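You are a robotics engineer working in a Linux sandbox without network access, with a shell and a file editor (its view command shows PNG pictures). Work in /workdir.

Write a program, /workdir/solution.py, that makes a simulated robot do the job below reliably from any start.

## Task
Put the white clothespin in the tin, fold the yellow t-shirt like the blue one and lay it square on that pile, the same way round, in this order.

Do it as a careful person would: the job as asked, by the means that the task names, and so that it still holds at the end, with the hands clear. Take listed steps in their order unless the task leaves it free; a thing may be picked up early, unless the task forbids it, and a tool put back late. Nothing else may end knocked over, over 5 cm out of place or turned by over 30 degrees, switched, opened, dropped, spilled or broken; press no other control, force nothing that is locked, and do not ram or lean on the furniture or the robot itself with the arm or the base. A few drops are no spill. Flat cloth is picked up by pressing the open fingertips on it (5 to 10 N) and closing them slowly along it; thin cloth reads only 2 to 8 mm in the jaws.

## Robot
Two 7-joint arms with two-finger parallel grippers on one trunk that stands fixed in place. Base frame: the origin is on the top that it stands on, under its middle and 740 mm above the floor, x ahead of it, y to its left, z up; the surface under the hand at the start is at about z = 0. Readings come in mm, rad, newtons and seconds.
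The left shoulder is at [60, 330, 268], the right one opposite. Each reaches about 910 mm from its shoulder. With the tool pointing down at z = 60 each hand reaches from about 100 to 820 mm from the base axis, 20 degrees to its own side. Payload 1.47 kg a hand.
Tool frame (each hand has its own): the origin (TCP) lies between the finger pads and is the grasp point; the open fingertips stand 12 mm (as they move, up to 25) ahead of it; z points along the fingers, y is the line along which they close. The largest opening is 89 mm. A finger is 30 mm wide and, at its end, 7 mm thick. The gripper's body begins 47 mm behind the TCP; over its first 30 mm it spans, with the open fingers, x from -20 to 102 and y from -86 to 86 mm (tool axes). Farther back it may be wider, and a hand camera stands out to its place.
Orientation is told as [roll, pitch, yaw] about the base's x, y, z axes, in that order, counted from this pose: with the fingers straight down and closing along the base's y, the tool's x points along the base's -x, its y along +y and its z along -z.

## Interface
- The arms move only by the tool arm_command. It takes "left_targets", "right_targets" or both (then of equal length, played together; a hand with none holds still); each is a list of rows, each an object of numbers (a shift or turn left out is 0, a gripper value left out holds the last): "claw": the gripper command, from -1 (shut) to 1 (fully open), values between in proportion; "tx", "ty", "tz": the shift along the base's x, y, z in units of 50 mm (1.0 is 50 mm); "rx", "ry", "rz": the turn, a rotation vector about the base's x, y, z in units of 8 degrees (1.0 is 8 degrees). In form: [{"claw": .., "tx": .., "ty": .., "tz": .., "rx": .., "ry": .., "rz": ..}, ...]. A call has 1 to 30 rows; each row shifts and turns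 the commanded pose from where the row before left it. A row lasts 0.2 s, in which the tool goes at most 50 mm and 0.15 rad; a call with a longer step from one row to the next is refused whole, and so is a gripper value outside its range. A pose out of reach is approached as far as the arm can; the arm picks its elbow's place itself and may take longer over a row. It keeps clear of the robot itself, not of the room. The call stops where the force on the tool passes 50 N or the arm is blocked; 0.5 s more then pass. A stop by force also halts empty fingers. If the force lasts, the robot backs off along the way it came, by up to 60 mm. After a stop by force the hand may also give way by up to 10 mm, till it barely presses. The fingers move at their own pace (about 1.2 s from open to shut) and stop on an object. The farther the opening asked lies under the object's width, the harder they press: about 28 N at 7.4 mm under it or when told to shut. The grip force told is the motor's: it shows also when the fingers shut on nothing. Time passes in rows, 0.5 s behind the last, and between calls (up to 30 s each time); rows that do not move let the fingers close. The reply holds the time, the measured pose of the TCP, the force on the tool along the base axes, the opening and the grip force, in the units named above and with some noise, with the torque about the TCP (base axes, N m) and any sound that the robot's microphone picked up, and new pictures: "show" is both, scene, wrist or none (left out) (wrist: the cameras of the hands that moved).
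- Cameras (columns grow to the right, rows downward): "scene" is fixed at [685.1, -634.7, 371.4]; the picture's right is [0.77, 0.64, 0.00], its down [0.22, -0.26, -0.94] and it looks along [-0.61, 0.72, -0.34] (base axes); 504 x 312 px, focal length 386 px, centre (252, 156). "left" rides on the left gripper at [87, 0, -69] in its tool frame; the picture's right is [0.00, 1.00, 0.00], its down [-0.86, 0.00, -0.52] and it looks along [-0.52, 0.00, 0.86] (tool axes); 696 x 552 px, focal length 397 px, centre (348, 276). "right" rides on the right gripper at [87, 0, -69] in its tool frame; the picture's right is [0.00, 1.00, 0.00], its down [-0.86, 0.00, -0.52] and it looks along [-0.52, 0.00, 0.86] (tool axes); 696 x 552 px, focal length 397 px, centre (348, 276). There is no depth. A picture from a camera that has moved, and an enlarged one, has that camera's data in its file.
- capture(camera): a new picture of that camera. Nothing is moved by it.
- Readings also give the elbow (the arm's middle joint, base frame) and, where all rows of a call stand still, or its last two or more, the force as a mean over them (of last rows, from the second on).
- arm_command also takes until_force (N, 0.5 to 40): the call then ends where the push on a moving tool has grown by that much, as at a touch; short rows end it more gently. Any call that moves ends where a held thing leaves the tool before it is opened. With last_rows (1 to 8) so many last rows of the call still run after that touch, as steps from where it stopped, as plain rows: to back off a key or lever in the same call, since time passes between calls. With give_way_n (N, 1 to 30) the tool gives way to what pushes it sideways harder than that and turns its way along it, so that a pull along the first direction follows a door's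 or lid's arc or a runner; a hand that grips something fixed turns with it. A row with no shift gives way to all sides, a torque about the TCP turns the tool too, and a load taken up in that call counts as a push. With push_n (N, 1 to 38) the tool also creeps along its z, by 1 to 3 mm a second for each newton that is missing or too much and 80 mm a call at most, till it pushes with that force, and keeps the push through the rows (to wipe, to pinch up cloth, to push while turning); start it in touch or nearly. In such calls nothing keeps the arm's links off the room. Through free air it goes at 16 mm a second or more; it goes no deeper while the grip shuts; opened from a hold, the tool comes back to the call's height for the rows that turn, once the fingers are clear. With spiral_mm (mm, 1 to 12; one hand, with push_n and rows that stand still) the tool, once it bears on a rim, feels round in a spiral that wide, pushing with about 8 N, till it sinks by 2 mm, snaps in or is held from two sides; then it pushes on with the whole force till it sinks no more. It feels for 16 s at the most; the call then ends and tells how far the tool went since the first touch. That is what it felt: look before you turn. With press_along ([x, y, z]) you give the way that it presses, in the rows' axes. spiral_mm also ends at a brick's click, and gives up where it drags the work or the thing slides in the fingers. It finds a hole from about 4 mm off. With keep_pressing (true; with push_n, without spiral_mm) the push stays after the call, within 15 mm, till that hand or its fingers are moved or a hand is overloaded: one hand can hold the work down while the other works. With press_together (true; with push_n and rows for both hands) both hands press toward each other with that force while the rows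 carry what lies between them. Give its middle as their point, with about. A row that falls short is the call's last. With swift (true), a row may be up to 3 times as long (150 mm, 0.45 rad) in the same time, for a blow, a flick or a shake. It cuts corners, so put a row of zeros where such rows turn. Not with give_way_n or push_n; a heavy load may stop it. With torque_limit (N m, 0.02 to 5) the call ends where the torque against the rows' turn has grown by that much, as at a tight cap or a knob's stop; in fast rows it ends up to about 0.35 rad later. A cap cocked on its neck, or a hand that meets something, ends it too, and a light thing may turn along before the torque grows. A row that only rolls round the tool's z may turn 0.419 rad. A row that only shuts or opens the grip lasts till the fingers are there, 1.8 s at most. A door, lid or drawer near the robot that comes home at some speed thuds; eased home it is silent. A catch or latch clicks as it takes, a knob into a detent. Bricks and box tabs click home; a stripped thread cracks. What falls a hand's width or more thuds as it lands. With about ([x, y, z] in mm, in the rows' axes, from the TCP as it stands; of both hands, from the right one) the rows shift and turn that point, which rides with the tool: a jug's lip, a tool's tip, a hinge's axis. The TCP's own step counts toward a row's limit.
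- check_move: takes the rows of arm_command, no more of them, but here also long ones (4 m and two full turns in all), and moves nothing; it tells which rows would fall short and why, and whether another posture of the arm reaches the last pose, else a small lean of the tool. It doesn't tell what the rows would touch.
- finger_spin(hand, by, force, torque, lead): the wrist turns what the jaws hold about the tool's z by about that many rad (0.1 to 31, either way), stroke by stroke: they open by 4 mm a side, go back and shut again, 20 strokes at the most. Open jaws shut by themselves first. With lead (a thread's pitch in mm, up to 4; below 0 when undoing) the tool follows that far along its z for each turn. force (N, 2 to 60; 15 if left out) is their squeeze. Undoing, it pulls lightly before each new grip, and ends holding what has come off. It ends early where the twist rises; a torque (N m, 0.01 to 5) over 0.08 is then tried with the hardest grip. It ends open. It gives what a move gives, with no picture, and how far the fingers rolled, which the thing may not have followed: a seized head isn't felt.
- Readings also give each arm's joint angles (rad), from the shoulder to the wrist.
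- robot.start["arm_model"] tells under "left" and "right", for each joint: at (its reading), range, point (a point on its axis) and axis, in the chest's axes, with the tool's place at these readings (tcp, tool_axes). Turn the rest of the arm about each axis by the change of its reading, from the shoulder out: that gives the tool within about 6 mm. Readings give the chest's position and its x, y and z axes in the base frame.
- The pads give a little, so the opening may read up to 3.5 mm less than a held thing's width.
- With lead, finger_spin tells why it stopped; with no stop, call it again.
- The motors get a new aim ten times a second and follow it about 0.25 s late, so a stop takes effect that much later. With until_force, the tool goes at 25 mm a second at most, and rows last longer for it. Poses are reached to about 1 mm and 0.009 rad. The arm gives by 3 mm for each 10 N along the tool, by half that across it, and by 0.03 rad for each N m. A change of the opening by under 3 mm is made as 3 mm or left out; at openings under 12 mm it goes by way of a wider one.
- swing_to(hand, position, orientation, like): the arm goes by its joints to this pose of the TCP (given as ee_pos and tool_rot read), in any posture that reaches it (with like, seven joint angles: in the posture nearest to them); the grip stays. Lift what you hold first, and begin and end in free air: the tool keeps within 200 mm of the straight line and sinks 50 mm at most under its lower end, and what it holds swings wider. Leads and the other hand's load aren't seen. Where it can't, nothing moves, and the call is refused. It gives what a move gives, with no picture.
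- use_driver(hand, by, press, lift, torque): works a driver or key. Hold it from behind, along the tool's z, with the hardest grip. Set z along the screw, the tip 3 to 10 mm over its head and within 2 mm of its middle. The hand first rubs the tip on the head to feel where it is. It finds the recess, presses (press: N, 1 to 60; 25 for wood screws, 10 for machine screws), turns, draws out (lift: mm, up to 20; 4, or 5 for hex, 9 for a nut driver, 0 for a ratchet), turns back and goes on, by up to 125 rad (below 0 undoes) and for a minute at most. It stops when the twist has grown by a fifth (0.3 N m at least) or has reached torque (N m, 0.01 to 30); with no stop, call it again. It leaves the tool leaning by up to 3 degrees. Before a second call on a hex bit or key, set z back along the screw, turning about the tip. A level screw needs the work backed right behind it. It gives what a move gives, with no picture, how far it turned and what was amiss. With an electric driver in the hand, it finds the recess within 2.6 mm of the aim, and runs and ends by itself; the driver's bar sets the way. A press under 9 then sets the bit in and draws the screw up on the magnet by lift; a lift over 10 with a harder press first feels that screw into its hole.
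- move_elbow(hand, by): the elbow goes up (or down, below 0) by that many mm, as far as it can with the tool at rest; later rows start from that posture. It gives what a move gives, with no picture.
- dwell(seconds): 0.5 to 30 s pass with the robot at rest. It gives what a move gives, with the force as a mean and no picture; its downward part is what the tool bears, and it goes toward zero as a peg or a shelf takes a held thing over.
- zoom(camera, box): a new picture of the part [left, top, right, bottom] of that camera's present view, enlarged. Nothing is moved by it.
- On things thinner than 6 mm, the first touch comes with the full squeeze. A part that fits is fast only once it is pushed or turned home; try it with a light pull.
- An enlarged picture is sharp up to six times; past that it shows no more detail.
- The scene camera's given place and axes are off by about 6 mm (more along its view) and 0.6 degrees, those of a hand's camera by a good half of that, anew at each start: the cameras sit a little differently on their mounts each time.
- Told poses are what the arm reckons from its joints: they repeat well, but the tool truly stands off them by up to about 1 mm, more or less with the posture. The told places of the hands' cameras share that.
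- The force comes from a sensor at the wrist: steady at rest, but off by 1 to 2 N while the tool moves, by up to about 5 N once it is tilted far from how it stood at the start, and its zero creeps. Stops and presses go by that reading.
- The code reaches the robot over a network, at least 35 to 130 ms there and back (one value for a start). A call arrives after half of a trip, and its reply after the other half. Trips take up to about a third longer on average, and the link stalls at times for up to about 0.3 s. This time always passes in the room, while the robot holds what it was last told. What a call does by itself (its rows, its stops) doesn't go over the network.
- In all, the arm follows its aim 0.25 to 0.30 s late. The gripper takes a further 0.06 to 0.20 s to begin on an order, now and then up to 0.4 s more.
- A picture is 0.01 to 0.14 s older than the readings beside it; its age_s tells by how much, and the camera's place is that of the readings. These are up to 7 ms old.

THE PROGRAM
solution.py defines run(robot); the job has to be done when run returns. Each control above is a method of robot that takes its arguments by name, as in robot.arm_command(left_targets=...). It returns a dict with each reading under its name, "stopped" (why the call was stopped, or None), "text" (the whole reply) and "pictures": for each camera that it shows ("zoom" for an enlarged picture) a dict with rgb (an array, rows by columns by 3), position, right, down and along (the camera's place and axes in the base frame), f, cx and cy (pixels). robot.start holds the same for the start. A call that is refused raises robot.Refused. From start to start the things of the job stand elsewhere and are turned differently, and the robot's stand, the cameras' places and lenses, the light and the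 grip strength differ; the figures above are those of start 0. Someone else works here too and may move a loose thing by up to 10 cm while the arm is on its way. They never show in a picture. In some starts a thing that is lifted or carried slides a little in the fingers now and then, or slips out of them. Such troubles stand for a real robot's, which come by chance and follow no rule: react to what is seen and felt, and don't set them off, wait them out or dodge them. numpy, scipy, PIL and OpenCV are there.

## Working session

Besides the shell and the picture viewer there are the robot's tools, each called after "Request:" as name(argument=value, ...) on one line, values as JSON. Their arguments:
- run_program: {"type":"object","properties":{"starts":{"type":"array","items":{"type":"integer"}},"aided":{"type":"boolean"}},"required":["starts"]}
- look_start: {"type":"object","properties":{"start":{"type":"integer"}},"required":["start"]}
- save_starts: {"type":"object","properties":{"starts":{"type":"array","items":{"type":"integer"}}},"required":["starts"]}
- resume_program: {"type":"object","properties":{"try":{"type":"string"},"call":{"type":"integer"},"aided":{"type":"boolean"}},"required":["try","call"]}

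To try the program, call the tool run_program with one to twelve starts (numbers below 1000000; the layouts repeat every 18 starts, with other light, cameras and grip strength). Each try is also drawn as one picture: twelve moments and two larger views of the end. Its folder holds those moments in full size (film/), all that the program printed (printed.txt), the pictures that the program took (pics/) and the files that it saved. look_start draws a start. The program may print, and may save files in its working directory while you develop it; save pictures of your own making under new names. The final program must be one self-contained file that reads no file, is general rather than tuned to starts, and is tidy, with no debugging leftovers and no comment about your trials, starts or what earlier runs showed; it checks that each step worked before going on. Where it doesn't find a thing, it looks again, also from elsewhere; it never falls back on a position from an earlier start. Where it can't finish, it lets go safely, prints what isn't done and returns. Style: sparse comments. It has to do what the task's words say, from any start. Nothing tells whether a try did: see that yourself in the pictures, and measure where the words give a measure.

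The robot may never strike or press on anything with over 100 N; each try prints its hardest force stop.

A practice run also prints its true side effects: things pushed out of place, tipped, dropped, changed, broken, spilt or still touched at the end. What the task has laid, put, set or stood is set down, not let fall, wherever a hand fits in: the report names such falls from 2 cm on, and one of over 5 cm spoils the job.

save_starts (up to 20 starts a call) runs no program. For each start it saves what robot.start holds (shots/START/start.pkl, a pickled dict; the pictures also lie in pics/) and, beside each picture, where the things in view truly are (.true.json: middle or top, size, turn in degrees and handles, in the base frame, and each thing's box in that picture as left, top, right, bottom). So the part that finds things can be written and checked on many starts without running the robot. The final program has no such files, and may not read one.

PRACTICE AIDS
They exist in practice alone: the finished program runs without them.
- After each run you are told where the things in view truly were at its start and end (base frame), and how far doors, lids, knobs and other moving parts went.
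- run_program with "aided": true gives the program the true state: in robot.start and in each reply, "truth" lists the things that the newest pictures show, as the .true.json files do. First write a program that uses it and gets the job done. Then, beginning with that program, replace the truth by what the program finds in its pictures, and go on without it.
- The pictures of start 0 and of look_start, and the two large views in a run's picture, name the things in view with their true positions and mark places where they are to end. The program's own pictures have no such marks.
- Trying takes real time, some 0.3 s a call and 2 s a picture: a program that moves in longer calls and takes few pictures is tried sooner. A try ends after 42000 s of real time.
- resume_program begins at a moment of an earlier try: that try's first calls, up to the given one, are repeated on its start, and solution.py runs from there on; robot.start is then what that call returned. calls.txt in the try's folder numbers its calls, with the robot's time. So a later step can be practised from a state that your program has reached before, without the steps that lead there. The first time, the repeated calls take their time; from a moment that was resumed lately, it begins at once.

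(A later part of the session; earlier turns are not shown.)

```bash
cd /workdir && sed -n 420,1004p solution.py
```

```text
    def tip(self, hand):
        p, R, _ = self.pose(hand)
        return p + FINGERTIP * R[:, 2]

    def width(self, hand):
        return float(self.state[hand + "_grip_width"])

    def push(self, hand):
        return float(self.state[hand + "_contact_force"][2])

    def holding(self, hand):
        return self.state[hand + "_grip_force"] > 3 and self.width(hand) > 1

    def turned_over(self, hand):
        return self.state[hand + "_joint angles"][5] < 0

    def look(self, hand):
        picture = Picture(self.note(self.robot.capture(camera=hand))["pictures"][hand])
        error = picture.mount_error() if self.width(hand) > OPEN - 2 else None
        if error is not None:
            self.mount_errors[hand].append(error)
        if self.mount_errors[hand]:
            picture.position += picture.axes @ np.median(self.mount_errors[hand], 0)
        return picture

    def command(self, rows, **options):
        return self.note(self.robot.arm_command(**{h + "_targets": r for h, r in rows.items()}, **options))

    def grip(self, widths):
        self.command({h: [{"claw": claw(w)}] for h, w in widths.items()})

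    def play(self, paths, **options):
        """True if the paths were run to their ends."""
        rows = {h: rows_along(self.pose(h), path) for h, path in paths.items()}
        for i in range(0, max(map(len, rows.values())), 30):
            if self.command({h: r[i:i + 30] for h, r in rows.items()}, **options)["stopped"]:
                return False
        return all(np.linalg.norm(self.pose(h)[0] - path[-1][0]) < 12 for h, path in paths.items())

    def go(self, ways, step=45.0, **options):
        """Straight from pose to pose, the hands in step."""
        last = {h: self.pose(h) for h in ways}
        paths = {h: [] for h in ways}
        for goals in zip(*ways.values()):
            n = row_count(zip(last.values(), goals), step)
            for h, goal in zip(ways, goals):
                paths[h] += [between(last[h], goal, (i + 1) / n) for i in range(n)]
                last[h] = goal
        return self.play(paths, **options)

    def route(self, hand, goal, n):
        """Round the arm's own base in n steps, which keeps the wrist within its range."""
        a, b = polar(hand, in_front(self.pose(hand))), polar(hand, in_front(goal))
        twist = self.state[hand + "_joint angles"][6] * (1 if hand == "left" else -1)
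        a[3] = twist + wrap(a[3] - twist)
        return [from_polar(hand, a + (b - a) * i / n, goal[2]) for i in range(n + 1)] + [goal]

    def swing(self, goals):
        for n in itertools.count(1):
            routes = {h: self.route(h, goal, n) for h, goal in goals.items()}
            if all(row_count(zip(route, route[1:-1]), 45) == 1 for route in routes.values()):
                return self.go(routes)

    def can_reach(self, hand, poses):
        """Whether the arm can swing to the first pose and go on through the others."""
        if max(stretch(hand, pose) for pose in poses) > 630 or abs(polar(hand, poses[0])[3]) > 2.95:
            return False
        rows = rows_along(self.pose(hand), self.route(hand, poses[0], 8) + poses[1:])
        return "fall short" not in self.robot.check_move(**{hand + "_targets": rows})["text"]

    def rise(self, hands, height, step=45.0):
        low = {h: self.pose(h) for h in hands if self.tip(h)[2] < height - 5}
        if low:
            self.go({h: [(p + UP * (height - self.tip(h)[2]), R, None)] for h, (p, R, _) in low.items()}, step)

    def set_down(self, hand):
        """Lowers whatever the hand holds until it bears, and lets go."""
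        if self.holding(hand):
            p, R, _ = self.pose(hand)
            self.go({hand: [(p - UP * max(self.tip(hand)[2] - 6, 0), R, None)]}, step=5, until_force=3)
            self.grip({hand: self.width(hand) + 20})
        self.rise([hand], 110)

    def get_clear(self, *hands):
        self.rise(hands, 55)
        cramped = [h for h in hands if self.tip(h)[2] < 125 and in_front(self.pose(h))[0][0] > self.pose(h)[0][0]]
        if cramped:
            self.go({h: [in_front(self.pose(h))] for h in cramped})
        self.rise(hands, 130)

    def withdraw(self, *hands):
        goals = {h: (at(SHOULDER[h] * [1, 1.2, 1] + [290, 0, 0], 330), tool(0), OPEN) for h in hands}
        if all(np.linalg.norm(self.pose(h)[0] - goal[0]) < 10 for h, goal in goals.items()):
            return True
        self.get_clear(*hands)
        return self.swing(goals)

    def turn_wrist_back(self, hand):
        """A wrist that has turned over loses reach; it is righted with the hand held out."""
        p, R, _ = self.pose(hand)
        held_out = tilted(R, outward(hand, p), 1.0)
        self.go({hand: [(p + WRIST * (held_out[:, 2] - R[:, 2]), held_out, None)]})
        q = self.state[hand + "_joint angles"]
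        with contextlib.suppress(self.robot.Refused):
            self.note(self.robot.swing_to(hand=hand, position=self.state[hand + "_ee_pos"],
                                          orientation=self.state[hand + "_tool_rot"],
                                          like=[*q[:4], wrap(q[4] + math.pi), abs(q[5]), wrap(q[6] + math.pi)]))
        self.go({hand: [(p, R, None)]})

    def park(self, *hands):
        """Where one arm is in the other's way, both withdraw in turn."""
        if not self.withdraw(*hands):
            for hand in ("left", "right", "left"):
                self.withdraw(hand)
        for hand in filter(self.turned_over, hands):
            self.turn_wrist_back(hand)

    def look_at(self, hand, target, distance, heading=None):
        """A picture from as straight above the target as the arm allows."""
        width = None if self.holding(hand) else OPEN
        if width and self.turned_over(hand):
            self.park(hand)
        self.get_clear(hand)
        radial = bearing(outward(hand, target))
        for way in (radial,) if heading is None else (heading, radial):
            for pitch in (0.35, 0.55, 0.15, -0.05, -0.25, 0.75):
                pose = view_pose(target, way, distance, pitch, width)
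                if self.can_reach(hand, [pose]):
                    self.swing({hand: pose})
                    return self.look(hand)
        return None


# ---------------------------------------------------------------- searching

SURVEY = (
    {"left": (240, 330, 0.1), "right": (240, -200, 0.1)},
    {"left": (470, 480, 0.35), "right": (470, -30, 0.35)},
    {"left": (170, 90, 0.1), "right": (220, -450, 0.1)},
    {"left": (200, 600, 0.1), "right": (170, -60, 0.1)},
    {"left": (430, 660, 0.35), "right": (450, -400, 0.35)},
)


def search(arms, first, name, *finders):
    """Looks over the table from one place after another until every finder has its thing."""
    found = [None] * len(finders)
    for i in range(len(SURVEY)):
        spots = SURVEY[(first + i) % len(SURVEY)]
        arms.get_clear(*HANDS)
        arms.swing({h: view_pose(at((x, y)), 0, 490, pitch) for h, (x, y, pitch) in spots.items()})
        for hand in HANDS:
            picture = arms.look(hand)
            found = [thing or find(picture) for thing, find in zip(found, finders)]
            if all(found):
                return found
    raise Failure("cannot find " + name)


def examine(arms, hand, find, target, distances, heading=None):
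    """A closer look; from farther off if the thing isn't where it was."""
    for distance in distances:
        picture = arms.look_at(hand, target, distance, heading)
        thing = picture and find(picture)
        if thing:
            return thing
    return None


def other(hand):
    return HANDS[hand == "left"]


def distance_from(hand, xy):
    return float(np.linalg.norm(outward(hand, xy)))


# ---------------------------------------------------------------- the clothespin

PIN_GRIP = 4.0  # height of the fingertips over the pin's underside
PIN_CARRY = 56.0


def stances(hand, frame, held_pitch, neighbour):
    """Tool rotations with the jaws across the frame's heading, the most upright and roomy first.

    Pitching keeps both fingertips equally high, so it is preferred to rolling and skewing,
    but the hand leans away from a close neighbour."""
    radial = outward(hand, frame.origin)
    post = min(POSTS - frame.origin, key=np.linalg.norm)
    towards, lean = (neighbour, 0.12) if any(neighbour) else (radial if np.linalg.norm(radial) > 640 else post, 0)
    skews = (0, 0.25, -0.25, 0.5, -0.5) if held_pitch is None else (0, 0.15, -0.15)
    found = []
    for flip, skew, pitch, roll in itertools.product((0, math.pi), skews, np.arange(-2, 6) * 0.15, (0, 0.12, 0.25)):
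        jaws = frame.moved(0, 0, flip + skew)
        R = tilted(tilted(tool(jaws.heading), jaws.ahead, pitch), jaws.left, math.copysign(roll, towards @ jaws.left))
        wrist = frame.origin - (FINGERTIP + WRIST) * R[:2, 2]
        cramped = max(0, 200 - np.linalg.norm(POSTS - wrist, axis=1).min()) / 80
        twist = abs(wrap(jaws.heading - bearing(radial)))
        askew = abs(pitch - (held_pitch or 0)) + max(0, -pitch) + 2.5 * abs(roll - lean) + 1.5 * abs(skew)
        found.append((askew + cramped + twist / 50, R, skew, pitch, roll))
    return [stance[1:] for stance in sorted(found, key=lambda stance: stance[0])]


def way_down(arms, hand, frame, floor, held, neighbour=(0, 0)):
    """A hovering and a low pose for taking or leaving the pin, or None if the arm can't get there."""
    rises = arms.pose(hand)[1][2]
    held_pitch = math.atan2(rises[0], -rises[2]) if held else None
    for R, skew, pitch, roll in stances(hand, frame, held_pitch, neighbour):
        dip = 38 * abs(math.sin(pitch - held_pitch)) if held else 0
        z = floor + PIN_GRIP + 10 * math.sin(max(abs(pitch), roll))
        hover = tip_pose(at(frame.origin, PIN_CARRY + (dip if held else 15)), R, 0 if held else 60)
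        low = tip_pose(at(frame.origin, z + dip) - 5 * at(neighbour), R, 0 if held else 32 + 36 * abs(skew))
        around = [(low[0] + offset, R, low[2]) for offset in ((-4, 4, -4), (-4, -4, -4))]
        if arms.can_reach(hand, [hover, low, *around]):
            return hover, low
    return None


def holds_pin(arms, hand):
    return arms.holding(hand) and 7 < arms.width(hand) < 28


def pick_pin(arms, hand, pin, neighbour):
    for _ in range(3):
        poses = way_down(arms, hand, pin, 0, held=False, neighbour=neighbour)
        if poses is None or not arms.swing({hand: poses[0]}):
            return False
        seen, beside = inspect_pin(arms.look(hand)) or (pin, neighbour)
        shift = at(seen.origin - pin.origin)
        if np.linalg.norm(shift) < 12 and abs(wrap(seen.heading - pin.heading, math.pi)) < 0.2:
            break
        pin, neighbour = seen, beside
    else:
        return False
    low, R, opening = poses[1]
    arms.go({hand: [(low + shift + UP * 32, R, opening)]})
    arms.go({hand: [(low + shift, R, opening)]}, step=4, until_force=5)
    if arms.push(hand) > 2.5:
        arms.go({hand: [(arms.pose(hand)[0] + UP * 3, R, None)]})
    arms.grip({hand: 0})
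    arms.rise([hand], PIN_CARRY, step=20)
    return holds_pin(arms, hand)


def set_pin_down(arms, hand, poses):
    """Lowers the pin until it bears and lets go; False if it met something on the way."""
    hover, low = poses
    arms.go({hand: [hover]})
    if arms.go({hand: [(low[0] + UP * 10, low[1], 0)]}, step=5, until_force=5):
        arms.go({hand: [(low[0] - UP * 4, low[1], 0)]}, step=2, until_force=3)
    landed = arms.pose(hand)[0][2] < low[0][2] + 15
    if landed:
        arms.grip({hand: arms.width(hand) + 11})
    arms.go({hand: [(hover[0], hover[1], None)]}, step=15)
    return landed


def carry_to_tin(arms, hand, tin):
    for _ in range(4):
        poses = holds_pin(arms, hand) and way_down(arms, hand, tin.frame.moved(0, tin.lane), 4, held=True)
        if not (poses and arms.swing({hand: poses[0]}) and holds_pin(arms, hand)):
            return
        seen = find_tin(arms.look(hand))
        if seen and np.linalg.norm(seen.frame.origin - tin.frame.origin) < 10 and set_pin_down(arms, hand, poses):
            return
        tin = examine(arms, hand, find_tin, at((seen or tin).frame.origin, 20), (250, 360)) or tin


def lay_pin_aside(arms, hand):
    """In front of the trunk, where either hand can take it."""
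    for spot in itertools.product((130, 260), (0, -90, 90)):
        poses = holds_pin(arms, hand) and way_down(arms, hand, Frame(spot, 0), 0, held=True)
        if poses and arms.swing({hand: poses[0]}):
            set_pin_down(arms, hand, poses)
    if holds_pin(arms, hand):
        arms.set_down(hand)


def pin_lies_in(pin, tin):
    return (abs(tin.frame.local(pin.origin)) < [tin.length / 2 - 25, tin.width / 2 - 4]).all()


def pin_is_in_tin(arms, hand, tin):
    for distance in (250, 340):
        picture = arms.look_at(hand, at(tin.frame.origin, 20), distance)
        pin, seen = (picture and find(picture) for find in (find_pin, find_tin))
        if pin and seen:
            return pin_lies_in(pin, seen)
    return False


def put_pin_in_tin(arms):
    failures = dict.fromkeys(HANDS, 0)
    for attempt in range(8):
        pin, tin = search(arms, attempt // 2 * 2, "the white clothespin and the tin", find_pin, find_tin)
        able = [h for h in HANDS if distance_from(h, pin.origin) < 760] or HANDS
        hand = min(able, key=lambda h: 120 * failures[h] + max(abs(distance_from(h, xy) - 420)
                                                                for xy in (pin.origin, tin.frame.origin)))
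        failures[hand] += 1
        arms.park(other(hand))
        if pin_lies_in(pin, tin) and pin_is_in_tin(arms, hand, tin):
            return
        in_reach = distance_from(hand, tin.frame.origin) < 760
        if in_reach:
            tin = examine(arms, hand, find_tin, at(tin.frame.origin, 20), (250, 360))
        seen = tin and examine(arms, hand, inspect_pin, at(pin.origin, 10), (240, 360))
        if seen and pick_pin(arms, hand, *seen):
            if in_reach:
                carry_to_tin(arms, hand, tin)
            if holds_pin(arms, hand):
                lay_pin_aside(arms, hand)
            elif pin_is_in_tin(arms, hand, tin):
                return
    raise Failure("the clothespin did not get into the tin")


# ---------------------------------------------------------------- the t-shirt

SIDE_BITE = 32.0  # opening for a pinch of the spread shirt
CROSS_BITE = 68.0  # wide enough to gather the folded-in sides as well
CROSS_INSET = 27.0
HANDS_APART = 103.0  # the closest that the two grippers work side by side
HANDS_LEAN = 0.06  # keeps their bodies apart there
SIDE_INSETS = np.array([10.0, 6.0])  # at hem and shoulder, for the cloth spreads when it is folded in half
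FIRST_INSET = 3.0  # the side that is folded first spreads most
HEM_LEAD = 0.04  # the angle by which the under half trails when the shirt is drawn onto the pile
EDGE_IN, EDGE_OUT = 42.0, 12.0  # the fingers' places on either side of the folded shirt's edge
EDGE_ROLL = 0.18
EDGE_SHARE = 0.51  # where along that edge it is held
DRAG_HEIGHT = 115.0
DRAG_LAG = 4.0  # the drawn shirt stays behind the hand by this much


def nearer(xy):
    return min(HANDS, key=lambda h: distance_from(h, xy))


def middle_of(cloth):
    return cloth.frame(cloth.length / 2, 0)


def outline_in(frame, cloth):
    return frame.local(cloth.frame.origin + cloth.outline @ [cloth.frame.ahead, cloth.frame.left])


def side_towards(cloth, other_cloth):
    return 1 if other_cloth.frame.local(middle_of(cloth))[1] < 0 else -1


def see_pile(arms, near=None):
    for attempt in range(4):
        if near is None:
            near = search(arms, attempt + 1, "the folded blue t-shirt", find_blue)[0].origin
        hand = nearer(near)
        arms.park(other(hand))
        for _ in range(3):
            picture = arms.look_at(hand, at(near, PILE_TOP), 360, 0.0)
            pile, patch = (picture and find(picture) for find in (find_pile, find_blue))
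            if pile and np.linalg.norm(middle_of(pile) - near) < 30:
                return pile
            near = patch.origin if patch else near
        near = None
    raise Failure("cannot make out the pile")


def see_cloth(arms, hand, near, distance, z, heading=None, straight=0.85):
    """Measures the yellow shirt from above; without a heading it is taken to lie spread."""
    for attempt in range(6):
        arms.park(other(hand))
        picture = arms.look_at(hand, at(near, z), distance, heading or 0.0)
        pixels = picture and yellow_outline(picture)
        if pixels is None:
            near = search(arms, attempt + 1, "the yellow t-shirt", find_yellow)[0].origin
            continue
        outline = picture.on_plane(pixels, z)
        middle = boxed(outline, heading or 0.0)[0].origin
        if np.linalg.norm(middle - near) < 40:
            if picture.whole(pixels):
                return measure(outline, collar_heading(outline) if heading is None else heading, straight)
            distance = min(distance + 90, 620)
        near = middle
    raise Failure("cannot see the whole yellow t-shirt")


def pinch(arms, poses, force, slide=(0.0, 0.0)):
    """Presses the open fingertips on the cloth and closes them along it; gives the thinnest bite."""
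    hovers = {h: (p + UP * 110, R, w) for h, (p, R, w) in poses.items()}
    if not arms.swing(hovers):
        arms.park(*poses)
        if not arms.swing(hovers):
            raise Failure("cannot reach the t-shirt")
    arms.go({h: [(p + UP * 40, R, w), (p, R, w)] for h, (p, R, w) in poses.items()})
    for _ in range(5):
        arms.command({h: [{}] * 3 for h in poses}, push_n=force)
        if min(arms.push(h) for h in poses) > 3:
            break
    if any(slide):
        step = {"tx": slide[0] / 250, "ty": slide[1] / 250}
        rows = {h: [{"claw": claw(w), **step} for w in np.linspace(pose[2], 11, 6)[1:]] + [{"claw": -1.0}]
                for h, pose in poses.items()}
    else:
        rows = {h: [{"claw": claw(w)} for w in np.linspace(pose[2], 0, 4)[1:]] for h, pose in poses.items()}
    arms.command(rows, push_n=force)
    return min(arms.width(h) for h in poses)


def fold_under(arms, spots, rotations, inward, bite, layers, lift, taut, rest):
    """Lifts the cloth by the fold line until the flap hangs, then lays it back so that the flap trails underneath.

    lift is the height and the way inward at the top, and the way inward at the end."""
    height, top, end = lift
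    middle = np.mean(list(spots.values()), 0)

    def pose(hand, way, z, width=0, pull=taut):
        xy = spots[hand] + inward * way + unit(spots[hand] - middle) * pull / 2
        return reaching(hand, at(xy, z), rotations[hand], inward, width)

    for attempt in range(3):
        poses = {h: pose(h, 0, rest - 4, min(bite + 8 * attempt, 84), 0) for h in spots}
        thinnest = pinch(arms, poses, 7 + attempt)
        if thinnest > layers or (attempt == 2 and thinnest > 1.2):
            break
        arms.grip({h: pose[2] for h, pose in poses.items()})
        arms.rise(spots, 60)
    else:
        raise Failure("cannot get hold of the t-shirt")
    way = (top / 2, height * 0.55), (top, height), ((top + end) / 2, (height + rest) / 2), (end, rest)
    arms.go({h: [pose(h, 0, 15, 0, 0)] + [pose(h, *point) for point in way] for h in spots}, step=32)
    if max(arms.tip(h)[2] for h in spots) > rest + 15:
        arms.go({h: [pose(h, end, rest + 4)] for h in spots}, step=25)
    release = 18 + bite / 4
    arms.grip({h: release for h in spots})
    arms.go({h: [pose(h, end - 20, rest + 8, release), pose(h, end - 35, rest + 50, release)] for h in spots}, step=25)


def fold_side(arms, frame, us, vs, side, shift, height):
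    """Folds one side under along the line through a place at the hem and one at the shoulder."""
    spots = {h: frame(u, side * v) for h, u, v in zip(("right", "left"), us, vs)}
    rotations = {h: tool(frame.heading) for h in spots}
    fold_under(arms, spots, rotations, -side * frame.left, SIDE_BITE, 1.2, (height, height - 13 - shift, -shift), 6, 8)


def line_beside(cloth, side, distance):
    """The frame that runs along one side of the cloth, this far inside it."""
    us = np.linspace(40, 230, 12)
    edge = spans(cloth.outline, 0, us)[:, int(side > 0)]
    lean = slope(us, edge)
    return cloth.frame.moved(0, np.median(edge - lean * us) - side * distance, math.atan(lean))


def fold_sides(arms, shirt, half):
    """The side away from the robot's middle goes last, as the first fold also draws the shirt to the middle."""
    frame, length, kept = shirt.frame, shirt.length, shirt.width / 2
    offset = middle_of(shirt)[1]
    first = -1 if offset * frame.left[1] > 0 else 1
    shift = float(np.clip(abs(offset) - 16, 20, 115))
    us, vs = (22, length - 40), half - SIDE_INSETS - FIRST_INSET
    for side, height, straight, flap in ((first, 165, 0.5, 80), (-first, 145, 0.85, 0)):
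        for _ in range(3):
            fold_side(arms, frame, us, vs, side, shift, height)
            near = frame(length / 2, side * (shift + SIDE_BITE / 2 - flap))
            shift = 0
            cloth = see_cloth(arms, "left", near, 540, 5, frame.heading, straight)
            frame = line_beside(cloth, -side, kept)
            reach = (side * cloth.outline[:, 1]).max() + cloth.width / 2 - kept
            if reach < half + 25:
                break
        else:
            raise Failure("a side of the t-shirt does not stay folded")
        # The next side makes up for most of what this one came out too wide or narrow.
        edge = side * spans(outline_in(frame, cloth), 0, (40, length - 80))[:, int(side > 0)]
        vs = half - SIDE_INSETS - np.clip(0.7 * (edge - vs), -5, 5)
        kept = cloth.width - kept
    return cloth


def fold_in_half(arms, strip, pile):
    """Folds the hem half under the collar half; gives the expected middle of the result."""
    u = strip.length / 2 - 7
    hem, waist, chest = spans(strip.outline, 0, [40, u, strip.length - 60])
    lean = math.atan2(chest.mean() - hem.mean(), strip.length - 100)
    crease = strip.frame.moved(u, waist.mean(), lean + side_towards(strip, pile) * HEM_LEAD / 2)
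    apart = max(np.ptp(waist) - 2 * CROSS_INSET, HANDS_APART)
    sides = {"left": 1, "right": -1}
    spots = {h: crease(0, side * apart / 2) for h, side in sides.items()}
    rotations = {h: tilted(tool(crease.heading + side * math.pi / 2), -side * crease.left, HANDS_LEAN)
                 for h, side in sides.items()}
    fold_under(arms, spots, rotations, crease.ahead, CROSS_BITE, 5.7, (u + 21 - CROSS_BITE / 2, u - 14, -30), 3, 12)
    return crease(u / 2 - 20 - CROSS_BITE / 2, 0)


def overlap_error(cloth, pile):
    """The farthest that an edge of the cloth lies from the same edge of the pile."""
    uv = outline_in(pile.frame, cloth)
    return max(abs(uv.min(0) - pile.outline.min(0)).max(), abs(uv.max(0) - pile.outline.max(0)).max())


def lay_on_pile(arms, hand, packet, pile):
    """Takes the folded shirt by the middle of one side and draws it up over the pile; False if the hold is poor."""
    side = side_towards(packet, pile)
    u = EDGE_SHARE * packet.length
    edge = spans(packet.outline, 0, [u])[0, int(side > 0)]
    goal = pile.frame.moved((pile.length - packet.length) / 2, side * DRAG_LAG)
    held = 5.5 - EDGE_IN
    spot = pile.frame.local(packet.frame(u, edge + side * held)) - [pile.length / 2, 0]
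    floor = PILE_TOP if (abs(spot) < [pile.length / 2 + 15, pile.width / 2 + EDGE_IN]).all() else 0

    def pose(frame, beyond, z, width=0, roll=EDGE_ROLL, along=0):
        R = tilted(tool(frame.heading), -side * frame.left, roll)
        return reaching(hand, at(frame(u + along, edge + side * beyond), z), R, frame.left, width)

    def let_go(frame, z):
        arms.play({hand: [pose(frame, held + (w - 11) / 2, z, w) for w in np.linspace(11, 70, 6)[1:]]})
        arms.rise([hand], z + 50)

    # Only the outer finger travels, so that the layers under the inner one don't shift.
    bite = EDGE_IN + EDGE_OUT
    poses = {hand: pose(packet.frame, (EDGE_OUT - EDGE_IN) / 2, floor + 13, bite)}
    if pinch(arms, poses, 9, -side * packet.frame.left * (bite - 11) / 2) < 6.2:
        let_go(packet.frame, floor + 10)
        return False
    gap = -side * goal.local(packet.frame(u, 0))[1]
    arms.go({hand: [pose(packet.frame, held, floor + 22), pose(packet.frame, held + 15, DRAG_HEIGHT, roll=0)]}, step=20)
    way = [pose(goal, held - min(short, gap - 15), DRAG_HEIGHT, roll=0) for short in (230, 120, 37)]
    drawn = arms.go({hand: way[:2]}, step=25) and arms.go({hand: [way[2], pose(goal, held, PILE_TOP + 20)]}, step=20)
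    if not drawn:
        arms.set_down(hand)
        return False
    let_go(goal, PILE_TOP + 20)
    for along in (-28, 28):
        above, flat = (pose(goal, held, PILE_TOP + z, 24, 0, along) for z in (55, 4))
        arms.go({hand: [above]})
        arms.go({hand: [flat]}, step=5, until_force=4)
        arms.go({hand: [above]}, step=20)
    return True


def fold_shirt(arms, pile):
    near = search(arms, 1, "the yellow t-shirt", find_yellow)[0].origin
    strip = fold_sides(arms, see_cloth(arms, "left", near, 560, 3, straight=0.5), pile.width / 2)
    for _ in range(3):
        near = fold_in_half(arms, strip, pile)
        cloth = see_cloth(arms, "left", near, 400, 15, strip.frame.heading)
        if cloth.length < pile.length + 50:
            return cloth
        if cloth.length < 0.9 * strip.length:
            break
        strip = cloth
    raise Failure("the t-shirt does not stay folded in half")


def stack_shirt(arms, packet, pile):
    for _ in range(4):
        pile = see_pile(arms, middle_of(pile)) if overlap_error(packet, pile) > pile.width + 20 else pile
        hand = nearer(middle_of(pile))
        packet = see_cloth(arms, hand, middle_of(packet), 360, 18, packet.frame.heading, 0.8)
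        near, z = (middle_of(pile), PILE_TOP + 18) if lay_on_pile(arms, hand, packet, pile) else (middle_of(packet), 18)
        packet = see_cloth(arms, hand, near, 360, z, packet.frame.heading, 0.8)
        if np.linalg.norm(middle_of(packet) - middle_of(pile)) < 30:
            break
    else:
        raise Failure("the folded t-shirt did not get onto the pile")
    if overlap_error(packet, pile) > 25:
        raise Failure(f"its edges lie up to {overlap_error(packet, pile):.0f} mm off those of the pile")


# ---------------------------------------------------------------- the job

def run(robot):
    arms = Arms(robot)
    undone = ["put the clothespin in the tin", "fold the t-shirt", "lay it square on the pile"]
    try:
        put_pin_in_tin(arms)
        undone.pop(0)
        pile = see_pile(arms)
        packet = fold_shirt(arms, pile)
        undone.pop(0)
        stack_shirt(arms, packet, pile)
    except (Failure, robot.Refused) as reason:
        print(f"Not done: {', '.join(undone)} ({reason}).")
        for hand in HANDS:
            arms.set_down(hand)
    arms.park(*HANDS)
```

Request:
resume_program(try="027_start222", call=54, aided=false)

```text
start 222: the program ran to its end; ended at 254 s after 94 calls; force stops 0; side effects: none; picture: runs/032_start222/film.png
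truly, at the start (base frame, mm): white clothespin middle [116.0, -228.0, 8.0], turned 18.0 degrees; yellow t-shirt middle [416.0, -39.0, 2.0], its own corners (two of the hem, then the upper outer ends) [[166.0, 98.0, 2.0], [206.0, -233.0, 2.0], [561.0, -276.0, 3.0], [499.0, 225.0, 3.0]], the middle of its top edge [617.0, -15.0, 2.0], 100% lying open; folded blue t-shirt middle [474.0, 380.0, 31.0], turned -88.0 degrees; folded green t-shirt middle [473.0, 384.0, 10.0], turned -91.0 degrees; red tin middle [234.0, 327.0, 18.0], turned -57.0 degrees; spout cup middle [235.0, -378.0, 14.0], turned -90.0 degrees
truly, at the end (base frame, mm): white clothespin middle [226.0, 324.0, 12.0], turned -57.0 degrees; tin top [234.0, 327.0, 4.0], turned -57.0 degrees; yellow t-shirt middle [463.0, 381.0, 54.0], its own corners (two of the hem, then the upper outer ends) [[559.0, 404.0, 48.0], [557.0, 359.0, 46.0], [497.0, 341.0, 51.0], [474.0, 415.0, 64.0]], the middle of its top edge [573.0, 384.0, 43.0], 28% lying open; folded blue t-shirt middle [474.0, 380.0, 31.0], turned -88.0 degrees; drinking disc middle [375.0, -443.0, 11.0], turned -90.0 degrees; spout cup middle [235.0, -378.0, 14.0], turned -90.0 degrees; pink clothespin middle [250.0, 350.0, 12.0], turned -54.0 degrees; folded green t-shirt middle [473.0, 384.0, 10.0], turned -91.0 degrees; pump cover middle [220.0, -452.0, 15.0], turned -90.0 degrees; red tin middle [234.0, 327.0, 18.0], turned -57.0 degrees; pump motor middle [225.0, -515.0, 11.0], turned -90.0 degrees; fountain bowl middle [310.0, -650.0, 30.0], turned -90.0 degrees
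```

View /workdir/runs/032_start222/film.png

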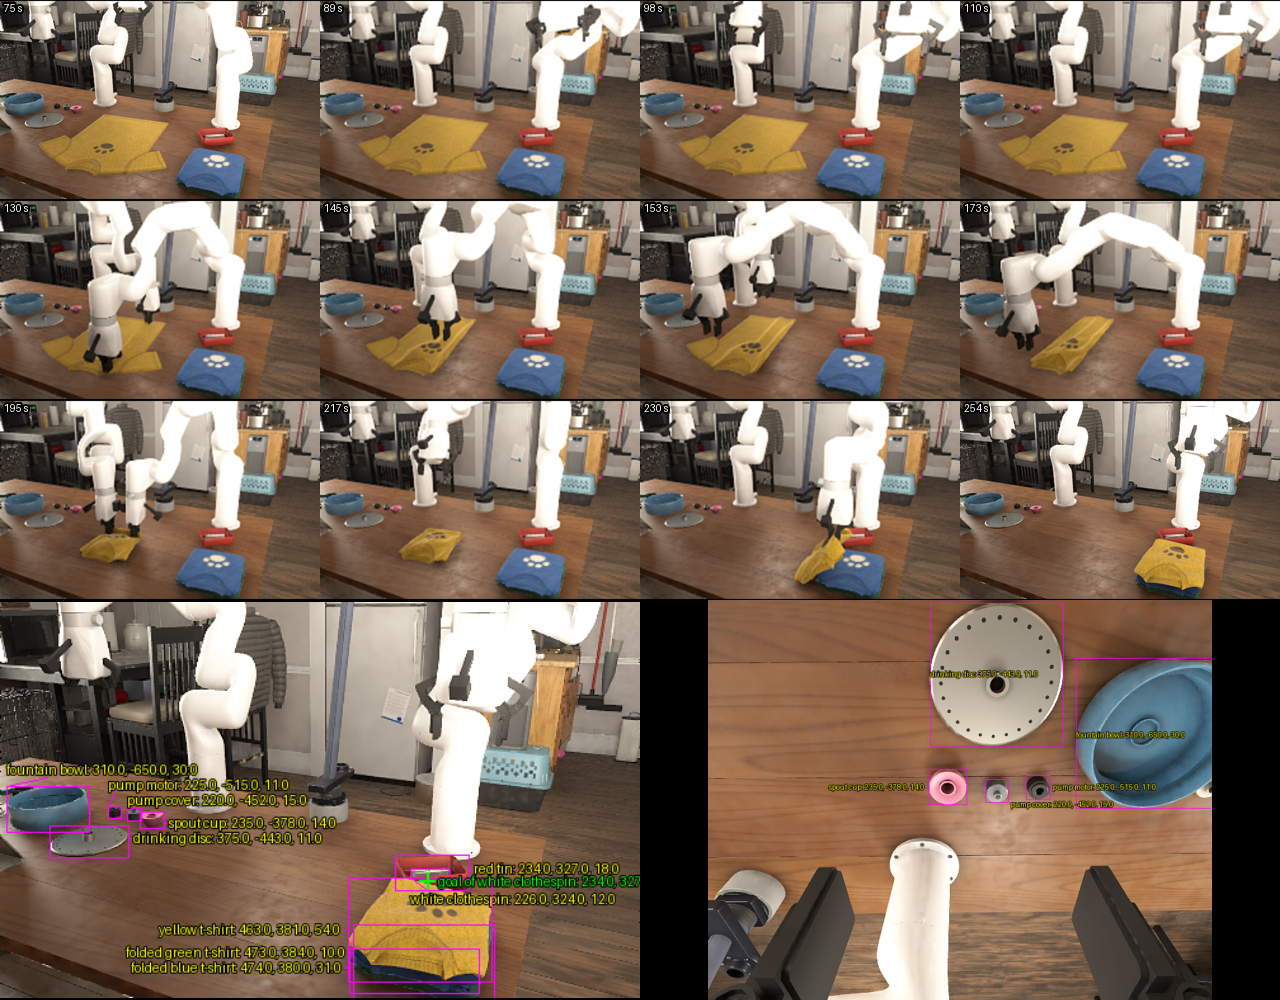

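```bash
cd /workdir && cmp solution.py dev/solution_030.py && echo same; cat runs/032_start222/printed.txt; sed -n 50,100p runs/032_start222/calls.txt | cut -c1-160
```

```text
same
50 72.7 s capture
51 72.8 s check_move
52 73.0 s check_move
53 74.8 s arm_command
54 75.0 s capture
55 78.3 s arm_command
56 78.4 s capture
57 80.6 s arm_command
58 82.3 s arm_command
59 84.5 s arm_command
60 89.1 s swing_to
61 91.4 s arm_command
62 91.5 s check_move
63 91.7 s check_move
64 91.8 s check_move
65 93.9 s arm_command
66 94.0 s capture
67 97.5 s arm_command
68 97.7 s capture
69 101.0 s arm_command
70 101.1 s check_move
71 102.8 s arm_command
72 102.9 s capture
73 106.2 s arm_command
74 106.4 s capture
75 109.7 s arm_command
76 109.8 s check_move
77 112.9 s arm_command
78 113.0 s capture
79 113.2 s check_move
80 115.2 s arm_command
81 115.4 s capture
82 120.3 s arm_command
83 121.6 s arm_command
84 122.9 s arm_command
85 129.9 s arm_command
86 134.2 s arm_command
87 135.7 s arm_command
88 137.1 s arm_command
89 138.2 s arm_command
90 139.2 s arm_command
91 143.9 s arm_command
92 145.0 s arm_command
93 145.1 s check_move
94 149.0 s arm_command
95 149.1 s capture
96 153.0 s arm_command
97 154.3 s arm_command
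98 155.6 s arm_command
99 162.2 s arm_command
100 165.5 s arm_command
```

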